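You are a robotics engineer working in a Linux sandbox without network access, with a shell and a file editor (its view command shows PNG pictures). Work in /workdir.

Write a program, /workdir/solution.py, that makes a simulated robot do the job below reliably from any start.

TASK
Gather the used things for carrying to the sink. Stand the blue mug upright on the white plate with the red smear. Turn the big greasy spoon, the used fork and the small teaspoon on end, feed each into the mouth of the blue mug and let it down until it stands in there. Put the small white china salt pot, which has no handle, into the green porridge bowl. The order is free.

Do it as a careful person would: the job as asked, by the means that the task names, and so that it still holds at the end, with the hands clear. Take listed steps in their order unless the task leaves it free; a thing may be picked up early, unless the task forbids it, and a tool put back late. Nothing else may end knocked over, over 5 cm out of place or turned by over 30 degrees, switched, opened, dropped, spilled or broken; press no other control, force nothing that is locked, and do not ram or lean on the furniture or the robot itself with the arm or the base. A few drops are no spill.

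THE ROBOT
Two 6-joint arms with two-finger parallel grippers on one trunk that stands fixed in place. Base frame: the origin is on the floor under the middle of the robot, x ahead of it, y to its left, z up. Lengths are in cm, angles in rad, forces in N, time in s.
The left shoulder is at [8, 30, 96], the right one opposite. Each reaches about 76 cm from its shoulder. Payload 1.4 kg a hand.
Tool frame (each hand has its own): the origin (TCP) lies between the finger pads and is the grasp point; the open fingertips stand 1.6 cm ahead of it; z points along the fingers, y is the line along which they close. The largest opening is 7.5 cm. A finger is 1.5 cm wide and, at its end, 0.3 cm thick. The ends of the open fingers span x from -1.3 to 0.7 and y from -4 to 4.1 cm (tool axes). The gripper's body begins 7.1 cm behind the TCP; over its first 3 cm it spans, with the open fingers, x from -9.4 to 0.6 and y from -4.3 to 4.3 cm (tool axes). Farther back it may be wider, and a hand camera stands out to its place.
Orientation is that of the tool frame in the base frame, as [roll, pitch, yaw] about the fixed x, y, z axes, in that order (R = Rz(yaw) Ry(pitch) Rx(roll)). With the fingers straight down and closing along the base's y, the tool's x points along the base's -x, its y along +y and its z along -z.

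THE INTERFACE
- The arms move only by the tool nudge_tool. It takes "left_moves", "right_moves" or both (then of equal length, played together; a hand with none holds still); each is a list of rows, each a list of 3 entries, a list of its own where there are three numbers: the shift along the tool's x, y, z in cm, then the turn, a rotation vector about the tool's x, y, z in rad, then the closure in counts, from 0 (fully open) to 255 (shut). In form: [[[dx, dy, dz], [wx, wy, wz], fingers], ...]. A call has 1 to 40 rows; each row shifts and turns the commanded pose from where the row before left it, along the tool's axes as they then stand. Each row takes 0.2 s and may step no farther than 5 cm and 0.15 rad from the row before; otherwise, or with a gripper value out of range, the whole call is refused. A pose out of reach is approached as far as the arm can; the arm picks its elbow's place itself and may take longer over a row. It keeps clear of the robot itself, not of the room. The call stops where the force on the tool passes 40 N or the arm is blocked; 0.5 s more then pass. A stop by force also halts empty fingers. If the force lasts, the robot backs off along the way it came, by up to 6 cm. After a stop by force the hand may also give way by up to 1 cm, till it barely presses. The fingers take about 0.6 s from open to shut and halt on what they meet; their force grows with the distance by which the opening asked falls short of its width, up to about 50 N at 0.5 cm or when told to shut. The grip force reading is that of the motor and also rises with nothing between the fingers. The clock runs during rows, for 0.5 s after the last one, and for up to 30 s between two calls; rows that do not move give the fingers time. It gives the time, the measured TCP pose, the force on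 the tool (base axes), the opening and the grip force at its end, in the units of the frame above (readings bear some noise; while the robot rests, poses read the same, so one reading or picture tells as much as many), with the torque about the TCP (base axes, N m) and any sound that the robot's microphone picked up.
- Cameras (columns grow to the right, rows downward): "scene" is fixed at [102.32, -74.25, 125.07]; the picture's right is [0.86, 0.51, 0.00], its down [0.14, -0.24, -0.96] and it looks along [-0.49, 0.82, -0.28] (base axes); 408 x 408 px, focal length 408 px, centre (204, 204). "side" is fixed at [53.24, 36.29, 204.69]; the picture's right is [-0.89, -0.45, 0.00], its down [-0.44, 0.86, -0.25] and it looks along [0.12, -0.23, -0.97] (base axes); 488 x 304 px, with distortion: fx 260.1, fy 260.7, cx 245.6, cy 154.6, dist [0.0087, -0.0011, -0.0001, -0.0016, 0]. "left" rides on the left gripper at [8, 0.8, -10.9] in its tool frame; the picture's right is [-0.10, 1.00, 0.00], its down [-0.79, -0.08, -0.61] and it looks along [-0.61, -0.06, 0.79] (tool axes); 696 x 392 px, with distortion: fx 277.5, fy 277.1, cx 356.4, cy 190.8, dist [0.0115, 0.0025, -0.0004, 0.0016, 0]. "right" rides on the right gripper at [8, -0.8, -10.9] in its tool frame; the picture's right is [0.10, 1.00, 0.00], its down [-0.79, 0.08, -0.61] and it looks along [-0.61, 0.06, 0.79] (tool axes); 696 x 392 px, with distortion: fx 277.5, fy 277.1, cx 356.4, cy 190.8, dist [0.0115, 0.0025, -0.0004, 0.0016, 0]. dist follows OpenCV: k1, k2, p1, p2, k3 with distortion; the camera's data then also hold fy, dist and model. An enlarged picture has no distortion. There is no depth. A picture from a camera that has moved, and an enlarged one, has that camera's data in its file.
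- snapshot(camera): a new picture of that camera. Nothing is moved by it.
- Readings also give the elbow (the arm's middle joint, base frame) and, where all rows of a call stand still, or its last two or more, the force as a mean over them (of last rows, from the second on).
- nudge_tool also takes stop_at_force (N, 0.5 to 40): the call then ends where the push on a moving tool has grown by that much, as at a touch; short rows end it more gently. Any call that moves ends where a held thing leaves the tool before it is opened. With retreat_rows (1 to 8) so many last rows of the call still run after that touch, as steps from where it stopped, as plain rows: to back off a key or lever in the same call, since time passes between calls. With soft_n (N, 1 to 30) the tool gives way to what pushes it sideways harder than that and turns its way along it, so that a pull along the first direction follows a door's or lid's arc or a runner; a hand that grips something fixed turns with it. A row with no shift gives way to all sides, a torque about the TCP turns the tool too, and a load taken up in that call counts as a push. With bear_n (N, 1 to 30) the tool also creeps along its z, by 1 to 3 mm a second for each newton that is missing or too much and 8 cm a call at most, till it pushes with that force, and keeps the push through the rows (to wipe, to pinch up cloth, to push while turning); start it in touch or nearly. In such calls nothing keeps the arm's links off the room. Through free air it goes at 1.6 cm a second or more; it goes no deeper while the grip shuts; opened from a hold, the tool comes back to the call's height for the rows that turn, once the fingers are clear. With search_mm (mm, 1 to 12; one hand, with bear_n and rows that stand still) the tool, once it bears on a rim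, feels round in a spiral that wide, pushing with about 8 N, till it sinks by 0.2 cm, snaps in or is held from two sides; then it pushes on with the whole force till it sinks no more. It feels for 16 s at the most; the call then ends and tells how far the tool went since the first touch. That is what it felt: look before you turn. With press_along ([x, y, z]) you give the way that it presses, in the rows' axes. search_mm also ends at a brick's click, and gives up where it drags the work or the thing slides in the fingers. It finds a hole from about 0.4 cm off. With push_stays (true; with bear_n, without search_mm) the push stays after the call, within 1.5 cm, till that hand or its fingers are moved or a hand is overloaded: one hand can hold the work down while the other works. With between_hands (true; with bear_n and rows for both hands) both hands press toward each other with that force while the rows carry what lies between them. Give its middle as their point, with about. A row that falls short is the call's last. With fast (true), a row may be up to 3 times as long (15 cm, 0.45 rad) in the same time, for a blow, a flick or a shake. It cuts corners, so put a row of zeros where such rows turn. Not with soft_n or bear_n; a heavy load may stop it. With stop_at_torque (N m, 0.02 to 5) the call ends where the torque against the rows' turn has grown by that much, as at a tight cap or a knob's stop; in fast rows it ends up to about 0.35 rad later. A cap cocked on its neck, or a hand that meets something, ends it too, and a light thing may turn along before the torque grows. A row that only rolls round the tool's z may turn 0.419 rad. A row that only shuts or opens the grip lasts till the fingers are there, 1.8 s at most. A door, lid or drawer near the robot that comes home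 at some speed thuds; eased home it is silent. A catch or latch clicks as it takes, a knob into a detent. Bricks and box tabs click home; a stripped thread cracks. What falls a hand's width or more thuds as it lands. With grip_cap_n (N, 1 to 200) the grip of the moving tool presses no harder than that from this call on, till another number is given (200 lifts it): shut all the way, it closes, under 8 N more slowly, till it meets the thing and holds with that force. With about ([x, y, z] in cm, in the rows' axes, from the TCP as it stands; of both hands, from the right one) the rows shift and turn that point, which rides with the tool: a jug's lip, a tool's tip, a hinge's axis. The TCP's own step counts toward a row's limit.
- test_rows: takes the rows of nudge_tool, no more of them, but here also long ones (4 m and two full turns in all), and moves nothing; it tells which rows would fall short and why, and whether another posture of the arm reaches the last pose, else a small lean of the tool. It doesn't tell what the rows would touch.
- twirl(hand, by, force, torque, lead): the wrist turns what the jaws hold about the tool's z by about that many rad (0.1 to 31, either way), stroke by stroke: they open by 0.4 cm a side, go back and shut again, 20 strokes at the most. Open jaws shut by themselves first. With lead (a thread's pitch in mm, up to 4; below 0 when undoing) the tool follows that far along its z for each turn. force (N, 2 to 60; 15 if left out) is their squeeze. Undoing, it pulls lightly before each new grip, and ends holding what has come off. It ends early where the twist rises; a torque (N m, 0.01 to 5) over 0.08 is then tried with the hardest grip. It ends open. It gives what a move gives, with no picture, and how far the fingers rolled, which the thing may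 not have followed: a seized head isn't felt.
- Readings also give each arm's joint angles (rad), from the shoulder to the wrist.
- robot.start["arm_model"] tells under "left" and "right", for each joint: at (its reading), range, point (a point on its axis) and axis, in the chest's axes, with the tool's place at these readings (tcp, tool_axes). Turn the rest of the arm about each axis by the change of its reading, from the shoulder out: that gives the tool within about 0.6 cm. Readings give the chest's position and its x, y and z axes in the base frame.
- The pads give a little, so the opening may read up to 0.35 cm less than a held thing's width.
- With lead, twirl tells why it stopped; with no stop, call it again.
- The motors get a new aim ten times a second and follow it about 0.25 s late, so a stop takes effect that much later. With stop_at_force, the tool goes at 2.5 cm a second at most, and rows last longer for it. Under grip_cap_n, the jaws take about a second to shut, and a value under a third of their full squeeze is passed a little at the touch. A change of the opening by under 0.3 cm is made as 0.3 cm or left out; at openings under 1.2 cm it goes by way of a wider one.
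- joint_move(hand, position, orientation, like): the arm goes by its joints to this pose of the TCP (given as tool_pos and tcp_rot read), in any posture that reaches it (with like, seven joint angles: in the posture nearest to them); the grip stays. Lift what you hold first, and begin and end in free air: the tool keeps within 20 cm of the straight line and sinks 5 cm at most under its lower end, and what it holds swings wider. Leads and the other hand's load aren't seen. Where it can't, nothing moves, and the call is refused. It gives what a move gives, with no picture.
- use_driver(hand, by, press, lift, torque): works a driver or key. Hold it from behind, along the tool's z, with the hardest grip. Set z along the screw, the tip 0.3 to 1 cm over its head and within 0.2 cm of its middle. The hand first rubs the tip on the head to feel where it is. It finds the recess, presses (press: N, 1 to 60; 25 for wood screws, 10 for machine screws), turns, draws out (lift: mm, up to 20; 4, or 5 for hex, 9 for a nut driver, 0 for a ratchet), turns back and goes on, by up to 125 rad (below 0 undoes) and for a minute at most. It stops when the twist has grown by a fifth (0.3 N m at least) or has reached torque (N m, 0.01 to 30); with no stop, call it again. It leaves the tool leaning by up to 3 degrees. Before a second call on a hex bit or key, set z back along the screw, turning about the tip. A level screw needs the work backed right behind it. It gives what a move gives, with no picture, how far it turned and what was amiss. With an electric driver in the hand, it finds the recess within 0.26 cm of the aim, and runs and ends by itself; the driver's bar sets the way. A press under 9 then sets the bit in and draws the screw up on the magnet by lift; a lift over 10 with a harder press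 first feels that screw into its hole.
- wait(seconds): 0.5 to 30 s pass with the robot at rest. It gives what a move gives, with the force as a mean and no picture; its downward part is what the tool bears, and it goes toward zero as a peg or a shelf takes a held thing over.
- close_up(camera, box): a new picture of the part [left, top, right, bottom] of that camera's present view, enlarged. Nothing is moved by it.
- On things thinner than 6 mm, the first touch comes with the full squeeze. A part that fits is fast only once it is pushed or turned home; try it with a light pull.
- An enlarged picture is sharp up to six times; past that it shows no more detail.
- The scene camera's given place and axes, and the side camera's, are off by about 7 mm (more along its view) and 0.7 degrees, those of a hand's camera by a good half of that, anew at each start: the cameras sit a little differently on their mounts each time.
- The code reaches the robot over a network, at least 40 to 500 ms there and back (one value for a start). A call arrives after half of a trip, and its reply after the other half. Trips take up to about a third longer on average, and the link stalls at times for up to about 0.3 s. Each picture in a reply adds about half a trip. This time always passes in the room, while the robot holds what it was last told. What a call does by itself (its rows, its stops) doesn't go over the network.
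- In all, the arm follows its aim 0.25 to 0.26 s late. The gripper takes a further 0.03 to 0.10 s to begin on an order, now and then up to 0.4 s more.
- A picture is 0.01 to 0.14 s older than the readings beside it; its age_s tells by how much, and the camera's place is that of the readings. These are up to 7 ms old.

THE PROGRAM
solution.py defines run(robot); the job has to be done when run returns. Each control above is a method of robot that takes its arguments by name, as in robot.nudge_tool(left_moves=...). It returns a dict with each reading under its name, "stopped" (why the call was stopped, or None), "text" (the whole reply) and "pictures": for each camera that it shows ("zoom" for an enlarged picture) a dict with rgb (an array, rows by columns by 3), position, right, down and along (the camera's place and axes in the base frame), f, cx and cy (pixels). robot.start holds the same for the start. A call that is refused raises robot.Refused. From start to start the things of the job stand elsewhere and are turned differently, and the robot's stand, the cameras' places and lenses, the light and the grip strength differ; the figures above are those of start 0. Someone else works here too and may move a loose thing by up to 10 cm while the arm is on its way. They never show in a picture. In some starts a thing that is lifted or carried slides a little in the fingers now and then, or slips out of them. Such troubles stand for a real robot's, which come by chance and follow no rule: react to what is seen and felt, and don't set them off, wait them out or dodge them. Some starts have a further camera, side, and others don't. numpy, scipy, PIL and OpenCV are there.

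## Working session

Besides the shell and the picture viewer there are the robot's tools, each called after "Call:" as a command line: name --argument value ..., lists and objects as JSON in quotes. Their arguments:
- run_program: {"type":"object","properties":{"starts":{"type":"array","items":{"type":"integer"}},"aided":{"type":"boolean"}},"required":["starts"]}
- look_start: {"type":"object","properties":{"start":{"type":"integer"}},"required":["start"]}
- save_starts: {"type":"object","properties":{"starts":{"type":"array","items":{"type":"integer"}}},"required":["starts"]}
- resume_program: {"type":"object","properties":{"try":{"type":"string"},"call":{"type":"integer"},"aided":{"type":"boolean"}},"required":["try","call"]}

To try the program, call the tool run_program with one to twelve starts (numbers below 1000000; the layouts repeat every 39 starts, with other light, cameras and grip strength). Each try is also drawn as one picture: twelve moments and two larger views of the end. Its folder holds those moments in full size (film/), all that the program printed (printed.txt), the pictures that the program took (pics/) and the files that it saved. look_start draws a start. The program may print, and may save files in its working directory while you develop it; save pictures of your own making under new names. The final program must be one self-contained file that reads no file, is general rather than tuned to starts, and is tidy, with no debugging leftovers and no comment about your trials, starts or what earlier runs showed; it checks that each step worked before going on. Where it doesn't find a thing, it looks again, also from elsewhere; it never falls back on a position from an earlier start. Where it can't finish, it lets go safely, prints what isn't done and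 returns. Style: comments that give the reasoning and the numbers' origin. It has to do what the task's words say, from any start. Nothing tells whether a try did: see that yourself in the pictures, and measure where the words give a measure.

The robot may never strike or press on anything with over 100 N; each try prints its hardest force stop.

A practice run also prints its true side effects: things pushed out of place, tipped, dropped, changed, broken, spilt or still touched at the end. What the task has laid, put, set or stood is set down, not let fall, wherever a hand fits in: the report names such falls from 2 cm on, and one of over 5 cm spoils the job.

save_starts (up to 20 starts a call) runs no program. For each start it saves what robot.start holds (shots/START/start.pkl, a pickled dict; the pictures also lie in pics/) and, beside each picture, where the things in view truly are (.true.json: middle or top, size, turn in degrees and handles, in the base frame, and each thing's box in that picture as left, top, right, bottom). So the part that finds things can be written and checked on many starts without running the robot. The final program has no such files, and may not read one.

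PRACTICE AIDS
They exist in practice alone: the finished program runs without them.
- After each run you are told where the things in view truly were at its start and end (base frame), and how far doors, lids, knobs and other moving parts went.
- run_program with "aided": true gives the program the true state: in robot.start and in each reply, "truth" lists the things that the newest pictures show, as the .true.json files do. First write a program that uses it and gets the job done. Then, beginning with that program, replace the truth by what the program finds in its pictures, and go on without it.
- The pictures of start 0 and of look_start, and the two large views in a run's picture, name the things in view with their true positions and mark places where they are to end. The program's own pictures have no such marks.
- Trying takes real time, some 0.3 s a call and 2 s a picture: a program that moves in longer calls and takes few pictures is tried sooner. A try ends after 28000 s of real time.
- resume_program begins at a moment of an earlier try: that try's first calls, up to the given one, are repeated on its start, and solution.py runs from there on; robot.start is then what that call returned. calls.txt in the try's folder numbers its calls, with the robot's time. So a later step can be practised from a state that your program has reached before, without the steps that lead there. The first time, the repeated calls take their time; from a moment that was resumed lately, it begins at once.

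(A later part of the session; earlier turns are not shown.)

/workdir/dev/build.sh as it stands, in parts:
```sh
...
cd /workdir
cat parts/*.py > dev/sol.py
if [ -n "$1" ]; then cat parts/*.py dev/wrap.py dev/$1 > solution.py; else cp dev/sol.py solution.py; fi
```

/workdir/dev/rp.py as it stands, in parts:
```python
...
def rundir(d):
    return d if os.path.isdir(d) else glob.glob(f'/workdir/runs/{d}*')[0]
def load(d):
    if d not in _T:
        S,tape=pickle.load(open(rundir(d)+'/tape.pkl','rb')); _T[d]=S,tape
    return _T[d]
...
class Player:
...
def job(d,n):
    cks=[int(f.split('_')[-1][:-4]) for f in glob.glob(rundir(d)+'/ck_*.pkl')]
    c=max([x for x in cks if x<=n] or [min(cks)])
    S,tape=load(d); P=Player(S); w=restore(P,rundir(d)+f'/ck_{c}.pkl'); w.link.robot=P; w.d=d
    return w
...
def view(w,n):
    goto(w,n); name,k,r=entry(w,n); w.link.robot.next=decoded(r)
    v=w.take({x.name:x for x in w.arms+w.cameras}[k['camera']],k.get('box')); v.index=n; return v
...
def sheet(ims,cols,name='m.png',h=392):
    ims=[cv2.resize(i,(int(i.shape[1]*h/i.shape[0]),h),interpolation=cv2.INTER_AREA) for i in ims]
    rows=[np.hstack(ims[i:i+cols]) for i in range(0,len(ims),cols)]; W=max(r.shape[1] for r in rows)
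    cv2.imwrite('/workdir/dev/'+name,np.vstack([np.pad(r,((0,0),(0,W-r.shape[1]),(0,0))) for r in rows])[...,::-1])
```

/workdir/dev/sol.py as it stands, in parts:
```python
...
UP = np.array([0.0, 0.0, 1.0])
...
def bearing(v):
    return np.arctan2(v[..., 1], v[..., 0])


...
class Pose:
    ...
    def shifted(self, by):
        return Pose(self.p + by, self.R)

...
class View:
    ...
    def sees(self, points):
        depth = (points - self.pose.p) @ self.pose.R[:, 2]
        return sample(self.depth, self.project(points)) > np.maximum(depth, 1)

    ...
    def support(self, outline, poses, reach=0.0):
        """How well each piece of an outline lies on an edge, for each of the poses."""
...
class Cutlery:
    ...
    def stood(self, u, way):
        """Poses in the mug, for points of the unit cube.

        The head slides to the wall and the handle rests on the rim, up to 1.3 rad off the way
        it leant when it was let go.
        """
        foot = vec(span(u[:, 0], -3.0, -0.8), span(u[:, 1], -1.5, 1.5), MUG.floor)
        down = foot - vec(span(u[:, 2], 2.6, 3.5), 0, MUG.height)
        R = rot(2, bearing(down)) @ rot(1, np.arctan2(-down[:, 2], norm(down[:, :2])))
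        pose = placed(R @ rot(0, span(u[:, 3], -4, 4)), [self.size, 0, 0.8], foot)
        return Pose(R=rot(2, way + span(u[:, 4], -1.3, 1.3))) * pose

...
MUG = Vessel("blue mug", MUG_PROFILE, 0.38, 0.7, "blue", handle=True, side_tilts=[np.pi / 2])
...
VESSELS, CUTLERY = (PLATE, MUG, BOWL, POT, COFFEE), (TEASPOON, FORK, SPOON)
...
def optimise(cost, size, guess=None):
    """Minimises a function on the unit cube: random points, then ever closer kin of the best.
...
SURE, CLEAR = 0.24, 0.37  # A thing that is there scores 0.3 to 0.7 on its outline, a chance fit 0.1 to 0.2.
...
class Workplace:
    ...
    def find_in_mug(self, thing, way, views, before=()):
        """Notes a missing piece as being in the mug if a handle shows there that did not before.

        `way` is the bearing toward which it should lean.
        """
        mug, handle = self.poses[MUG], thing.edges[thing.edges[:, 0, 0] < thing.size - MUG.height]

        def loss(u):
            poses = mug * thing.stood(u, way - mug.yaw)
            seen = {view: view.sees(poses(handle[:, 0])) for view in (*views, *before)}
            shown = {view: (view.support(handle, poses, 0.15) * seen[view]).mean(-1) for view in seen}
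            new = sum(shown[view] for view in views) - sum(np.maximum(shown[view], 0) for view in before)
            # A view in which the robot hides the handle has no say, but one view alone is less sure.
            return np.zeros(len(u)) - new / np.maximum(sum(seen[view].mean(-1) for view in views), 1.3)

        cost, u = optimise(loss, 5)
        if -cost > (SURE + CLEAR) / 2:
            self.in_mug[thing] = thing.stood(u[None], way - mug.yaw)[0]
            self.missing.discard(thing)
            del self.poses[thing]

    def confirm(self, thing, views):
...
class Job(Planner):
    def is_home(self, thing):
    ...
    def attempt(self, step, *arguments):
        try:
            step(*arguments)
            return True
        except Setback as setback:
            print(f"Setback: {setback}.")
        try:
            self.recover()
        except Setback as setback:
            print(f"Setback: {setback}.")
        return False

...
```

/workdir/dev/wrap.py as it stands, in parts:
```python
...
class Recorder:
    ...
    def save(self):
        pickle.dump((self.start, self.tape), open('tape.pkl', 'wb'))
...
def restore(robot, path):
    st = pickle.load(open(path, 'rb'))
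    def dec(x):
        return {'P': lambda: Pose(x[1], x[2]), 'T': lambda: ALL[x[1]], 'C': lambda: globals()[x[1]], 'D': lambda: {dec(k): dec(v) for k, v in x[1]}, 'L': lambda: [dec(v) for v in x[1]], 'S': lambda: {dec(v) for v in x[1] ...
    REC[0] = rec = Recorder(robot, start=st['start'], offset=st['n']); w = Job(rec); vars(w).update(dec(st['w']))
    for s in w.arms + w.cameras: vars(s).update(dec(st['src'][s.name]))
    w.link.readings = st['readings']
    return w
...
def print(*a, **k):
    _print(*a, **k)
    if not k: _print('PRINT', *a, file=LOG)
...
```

```bash
cd /workdir; python3 - <<'E'
import glob
old='''        `way` is the bearing toward which it should lean.
        """
        mug, handle = self.poses[MUG], thing.edges[thing.edges[:, 0, 0] < thing.size - MUG.height]

        def loss(u):
            poses = mug * thing.stood(u, way - mug.yaw)
'''
new='''        `way` is the bearing toward which it should lean. As a handle can swing round on the rim,
        the other two thirds of the circle are tried after that one.
        """
        mug, handle = self.poses[MUG], thing.edges[thing.edges[:, 0, 0] < thing.size - MUG.height]

        def loss(u, lean):
            poses = mug * thing.stood(u, lean)
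'''
old2='''        cost, u = optimise(loss, 5)
        if -cost > (SURE + CLEAR) / 2:
            self.in_mug[thing] = thing.stood(u[None], way - mug.yaw)[0]
            self.missing.discard(thing)
            del self.poses[thing]
'''
new2='''        for lean in way - mug.yaw + np.radians([0, 120, -120]):
            cost, u = optimise(lambda u: loss(u, lean), 5)
            if -cost > (SURE + CLEAR) / 2:
                self.in_mug[thing] = thing.stood(u[None], lean)[0]
                self.missing.discard(thing)
                del self.poses[thing]
                return
'''
old3='''        The head slides to the wall and the handle rests on the rim, up to 1.3 rad off the way
        it leant when it was let go.
'''
new3='''        The head slides to the wall and the handle rests on the rim, up to 1.3 rad off the
        bearing `way`.
'''
for a,b in ((old,new),(old2,new2),(old3,new3)):
    hit=[f for f in glob.glob('parts/*.py') if a in open(f).read()]
    assert len(hit)==1,(a,hit)
    s=open(hit[0]).read(); assert s.count(a)==1
    open(hit[0],'w').write(s.replace(a,b))
E
cat parts/*.py > dev/sol.py; diff dev/sol.py solution.py; cd dev; cat > t_fp.py <<'E'
from rp import *
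QUIET[0]=1
def scores(w,thing,views):
    mug=w.poses[MUG]; handle=thing.edges[thing.edges[:,0,0]<thing.size-MUG.height]
    def loss(u,lean):
        poses=mug*thing.stood(u,lean)
        seen={v:v.sees(poses(handle[:,0])) for v in views}
        shown={v:(v.support(handle,poses,0.15)*seen[v]).mean(-1) for v in seen}
        return np.zeros(len(u))-sum(shown.values())/np.maximum(sum(seen[v].mean(-1) for v in views),1.3)
    return [round(float(-optimise(lambda u:loss(u,l),5)[0]),2) for l in bearing(mug.p)-mug.yaw+np.radians([0,120,-120])]
for d in sys.argv[1:]:
    S,tape=load(d); P=Player(S); off=S.get('offset',0)
    for c in sorted(int(f.split('_')[-1][:-4]) for f in glob.glob(rundir(d)+'/ck_*.pkl')):
        w=restore(P,rundir(d)+f'/ck_{c}.pkl')
        if w.is_home(MUG) and not w.in_mug and not w.fed:
            w=job(d,c); views=[]; n=c
            while len(views)<4 and n>c-12:
                if tape[n-1-off][0] in('close_up','snapshot'): views.append(view(w,n))
                n-=1
            top=w.poses[MUG].shifted(6*UP)(MUG.hull)
            print(d,c,[(v.source.name,round(float(v.sees(top).mean()),1)) for v in views],{t.name:scores(w,t,views) for t in CUTLERY},flush=True)
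            break
E
(timeout 100 python3 t_fp.py 030_start162 030_start164 030_start165 030_start167 030_start176 030_start237 > a.txt 2>&1 &) ; timeout 100 python3 t_fp.py 030_start169 030_start170 030_start172 030_start173 030_start276 030_start315 > b.txt 2>&1; sleep 3; cat a.txt b.txt
```

```text
901,902c901,902
<         The head slides to the wall and the handle rests on the rim, up to 1.3 rad off the
<         bearing `way`.
---
>         The head slides to the wall and the handle rests on the rim, up to 1.3 rad off the way
>         it leant when it was let go.
1642,1643c1642
<         `way` is the bearing toward which it should lean. As a handle can swing round on the rim,
<         the other two thirds of the circle are tried after that one.
---
>         `way` is the bearing toward which it should lean.
1647,1648c1646,1647
<         def loss(u, lean):
<             poses = mug * thing.stood(u, lean)
---
>         def loss(u):
>             poses = mug * thing.stood(u, way - mug.yaw)
1655,1661c1654,1658
<         for lean in way - mug.yaw + np.radians([0, 120, -120]):
<             cost, u = optimise(lambda u: loss(u, lean), 5)
<             if -cost > (SURE + CLEAR) / 2:
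<                 self.in_mug[thing] = thing.stood(u[None], lean)[0]
<                 self.missing.discard(thing)
<                 del self.poses[thing]
<                 return
---
>         cost, u = optimise(loss, 5)
>         if -cost > (SURE + CLEAR) / 2:
>             self.in_mug[thing] = thing.stood(u[None], way - mug.yaw)[0]
>             self.missing.discard(thing)
>             del self.poses[thing]
030_start162 129 [('right', 0.6), ('left', 0.6), ('side', 0.7), ('scene', 0.9)] {'teaspoon': [0.04, 0.13, 0.14], 'fork': [0.07, 0.05, 0.07], 'big spoon': [0.09, 0.05, 0.09]}
030_start164 121 [('right', 0.6), ('left', 0.9), ('scene', 0.8)] {'teaspoon': [0.13, 0.52, 0.41], 'fork': [0.18, 0.27, 0.2], 'big spoon': [0.16, 0.26, 0.18]}
030_start165 115 [('right', 0.6), ('left', 0.9), ('scene', 0.7), ('right', 0.8)] {'teaspoon': [0.08, 0.29, 0.29], 'fork': [0.08, 0.12, 0.12], 'big spoon': [0.08, 0.12, 0.13]}
030_start167 131 [('left', 1.0), ('side', 0.7), ('scene', 0.9), ('right', 0.7)] {'teaspoon': [0.05, 0.03, 0.11], 'fork': [0.02, 0.06, 0.07], 'big spoon': [0.03, 0.08, 0.04]}
030_start176 110 [('right', 0.7), ('left', 0.6), ('scene', 0.9), ('right', 0.8)] {'teaspoon': [0.1, 0.06, 0.09], 'fork': [0.05, 0.04, 0.04], 'big spoon': [0.04, 0.06, 0.05]}
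030_start237 242 [('left', 0.8), ('scene', 1.0)] {'teaspoon': [0.42, 0.6, 0.31], 'fork': [0.17, 0.5, 0.29], 'big spoon': [0.18, 0.51, 0.28]}
030_start169 134 [('left', 0.8), ('side', 0.8), ('scene', 1.0)] {'teaspoon': [0.18, 0.46, 0.47], 'fork': [0.02, 0.31, 0.3], 'big spoon': [0.03, 0.3, 0.31]}
030_start170 129 [('right', 0.6), ('left', 0.8), ('side', 0.3), ('scene', 0.7)] {'teaspoon': [0.07, 0.35, 0.35], 'fork': [0.06, 0.2, 0.19], 'big spoon': [0.07, 0.2, 0.18]}
030_start172 120 [('right', 0.6), ('left', 0.8), ('scene', 0.7)] {'teaspoon': [0.09, 0.32, 0.32], 'fork': [0.1, 0.14, 0.13], 'big spoon': [0.09, 0.15, 0.14]}
030_start173 118 [('right', 0.6), ('left', 0.9), ('scene', 0.7), ('right', 0.7)] {'teaspoon': [0.1, 0.27, 0.28], 'fork': [0.06, 0.06, 0.07], 'big spoon': [0.08, 0.11, 0.1]}
030_start276 264 [('left', 0.8), ('scene', 0.9), ('right', 0.6), ('left', 0.8)] {'teaspoon': [0.11, 0.16, 0.16], 'fork': [0.06, 0.04, 0.04], 'big spoon': [0.07, 0.04, 0.05]}
030_start315 228 [('right', 0.5), ('left', 0.7), ('side', 0.9), ('scene', 0.9)] {'teaspoon': [0.06, 0.17, 0.2], 'fork': [0.07, 0.06, 0.08], 'big spoon': [0.09, 0.09, 0.09]}
```

```bash
cd /workdir; cp bak/parts_k/*.py parts/; cat parts/*.py > dev/sol.py; cmp dev/sol.py solution.py && cmp solution.py bak/solution_034.py && echo "solution.py = tested build"; for d in runs/034_start* runs/035_start*; do cmp -s $d/solution.py solution.py || echo "DIFFERS $d"; echo "$(basename $d): $(sed 's/Setback: //; s/; the commanded.*//; s/stopped in row [0-9]* ([a-z]* hand): //' $d/printed.txt | tr '\n' '|')"; done; grep -n "open(\|pickle\|truth\|import " solution.py
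```

```text
solution.py = tested build
034_start414: the right arm was stopped: the held thing left the tool|no hand gets at the blue mug.|no hand gets at the blue mug.|no hand gets at the blue mug.|Not done: the blue mug has not been put onto the plate.|Not done: the fork has not been put into the blue mug.|Not done: the big spoon has not been put into the blue mug.|Not done: the teaspoon has not been put into the blue mug.|
034_start415: the fork does not stay put in the hand.|the fork does not stay put in the hand.|
034_start416: 
034_start417: 
034_start418: the left arm was stopped: the held thing left the tool|the left arm was stopped: the held thing left the tool|
034_start419: the fork is not where it was.|
034_start420: the fork is not where it was.|
034_start421: 
034_start422: 
034_start423: the teaspoon does not go down far enough.|
034_start424: the left arm was stopped: the held thing left the tool|the right arm was stopped: the held thing left the tool|
034_start425: the fork is not where it was.|
035_start426: the big spoon is not where it was.|
035_start427: 
035_start428: 
035_start429: 
035_start430: the teaspoon does not go down far enough.|
035_start431: the blue mug is not where it was.|the left arm was stopped: the held thing left the tool|
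035_start432: 
035_start433: 
035_start434: 
035_start435: the fork is not where it was.|the fork cannot be found.|the fork cannot be found.|the fork cannot be found.|Not done: the fork has not been put into the blue mug.|
035_start436: 
035_start437: the right arm was stopped: the held thing left the tool|the fork cannot be found.|the fork cannot be found.|the fork cannot be found.|the teaspoon does not go down far enough.|Not done: the fork has not been put into the blue mug.|
6:import cv2
7:import numpy as np
8:from scipy import fft, ndimage
9:from scipy.optimize import least_squares
10:from scipy.sparse.csgraph import dijkstra
11:from scipy.spatial import ConvexHull
12:from scipy.spatial.distance import cdist
13:from scipy.spatial.transform import Rotation
```

```bash
cd /workdir; python3 - <<'E'
from PIL import Image, ImageDraw
import glob,os
rows=[]
for s,lo,hi in ((435,225,265),(437,205,255)):
    fs=[f for f in sorted(glob.glob(f'runs/035_start{s}/pics/*_zoom.png')) if lo<=int(os.path.basename(f)[:3])<=hi]
    print(s,[os.path.basename(f)[:3] for f in fs])
    rows.append((s,fs[:16]))
W=1600; sheet=Image.new('RGB',(W,4*190))
for r,(s,fs) in enumerate(rows):
    for i,f in enumerate(fs):
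        im=Image.open(f).convert('RGB'); im.thumbnail((200,190)); ImageDraw.Draw(im).text((2,2),f'{s} {os.path.basename(f)[:3]}',fill=(255,0,0))
        sheet.paste(im,((i%8)*200,(2*r+i//8)*190))
sheet.save('dev/m.png')
E
```

```text
435 ['227', '228', '229', '242', '243', '244', '245', '249', '250', '251', '252', '264', '265']
437 ['209', '210', '211', '212', '215', '216', '217', '218', '228', '229', '230', '231', '236', '237', '238', '239', '251', '253', '254', '255']
```

View /workdir/dev/m.png

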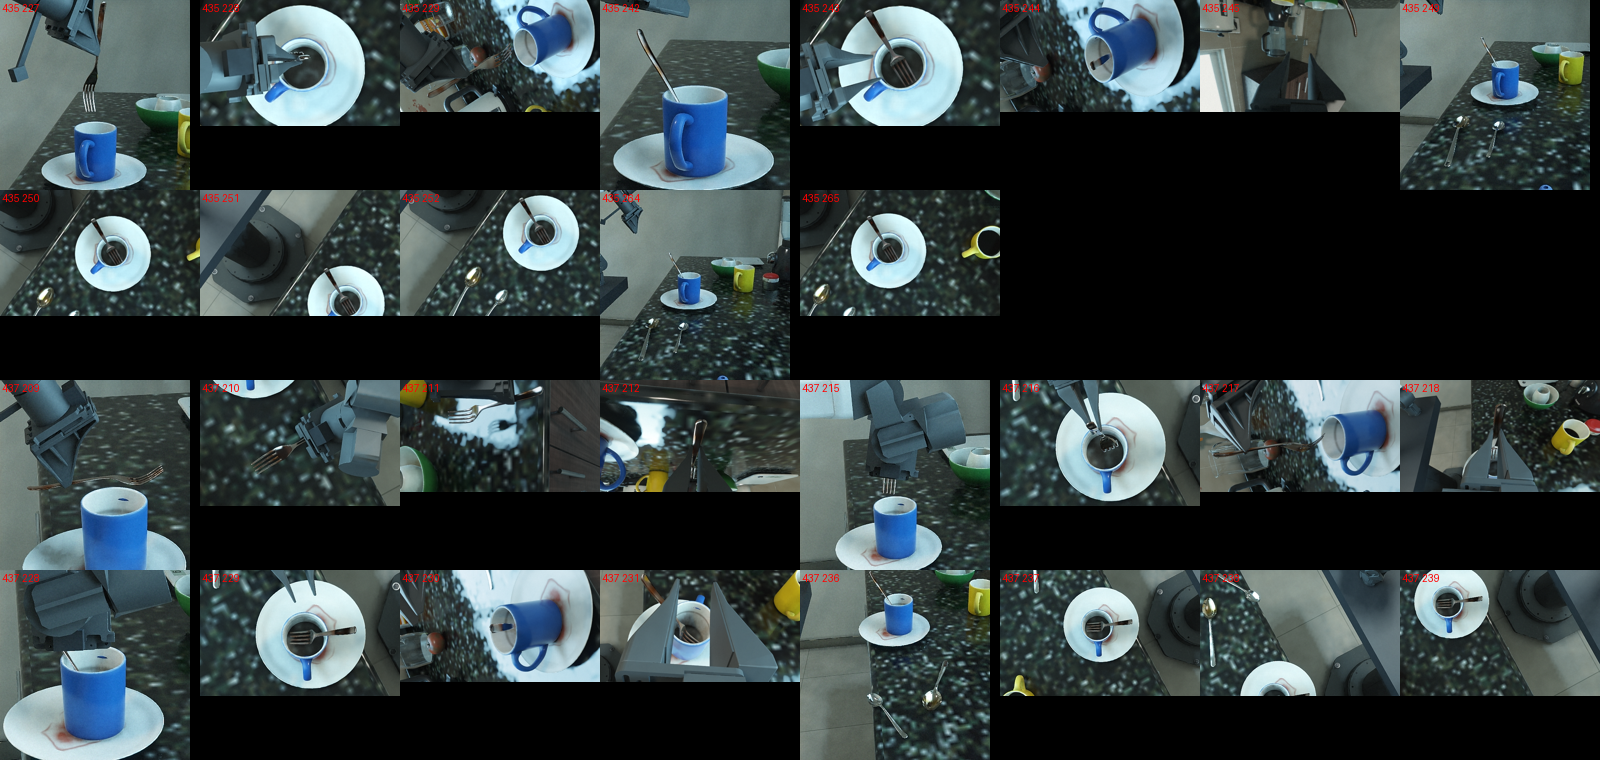

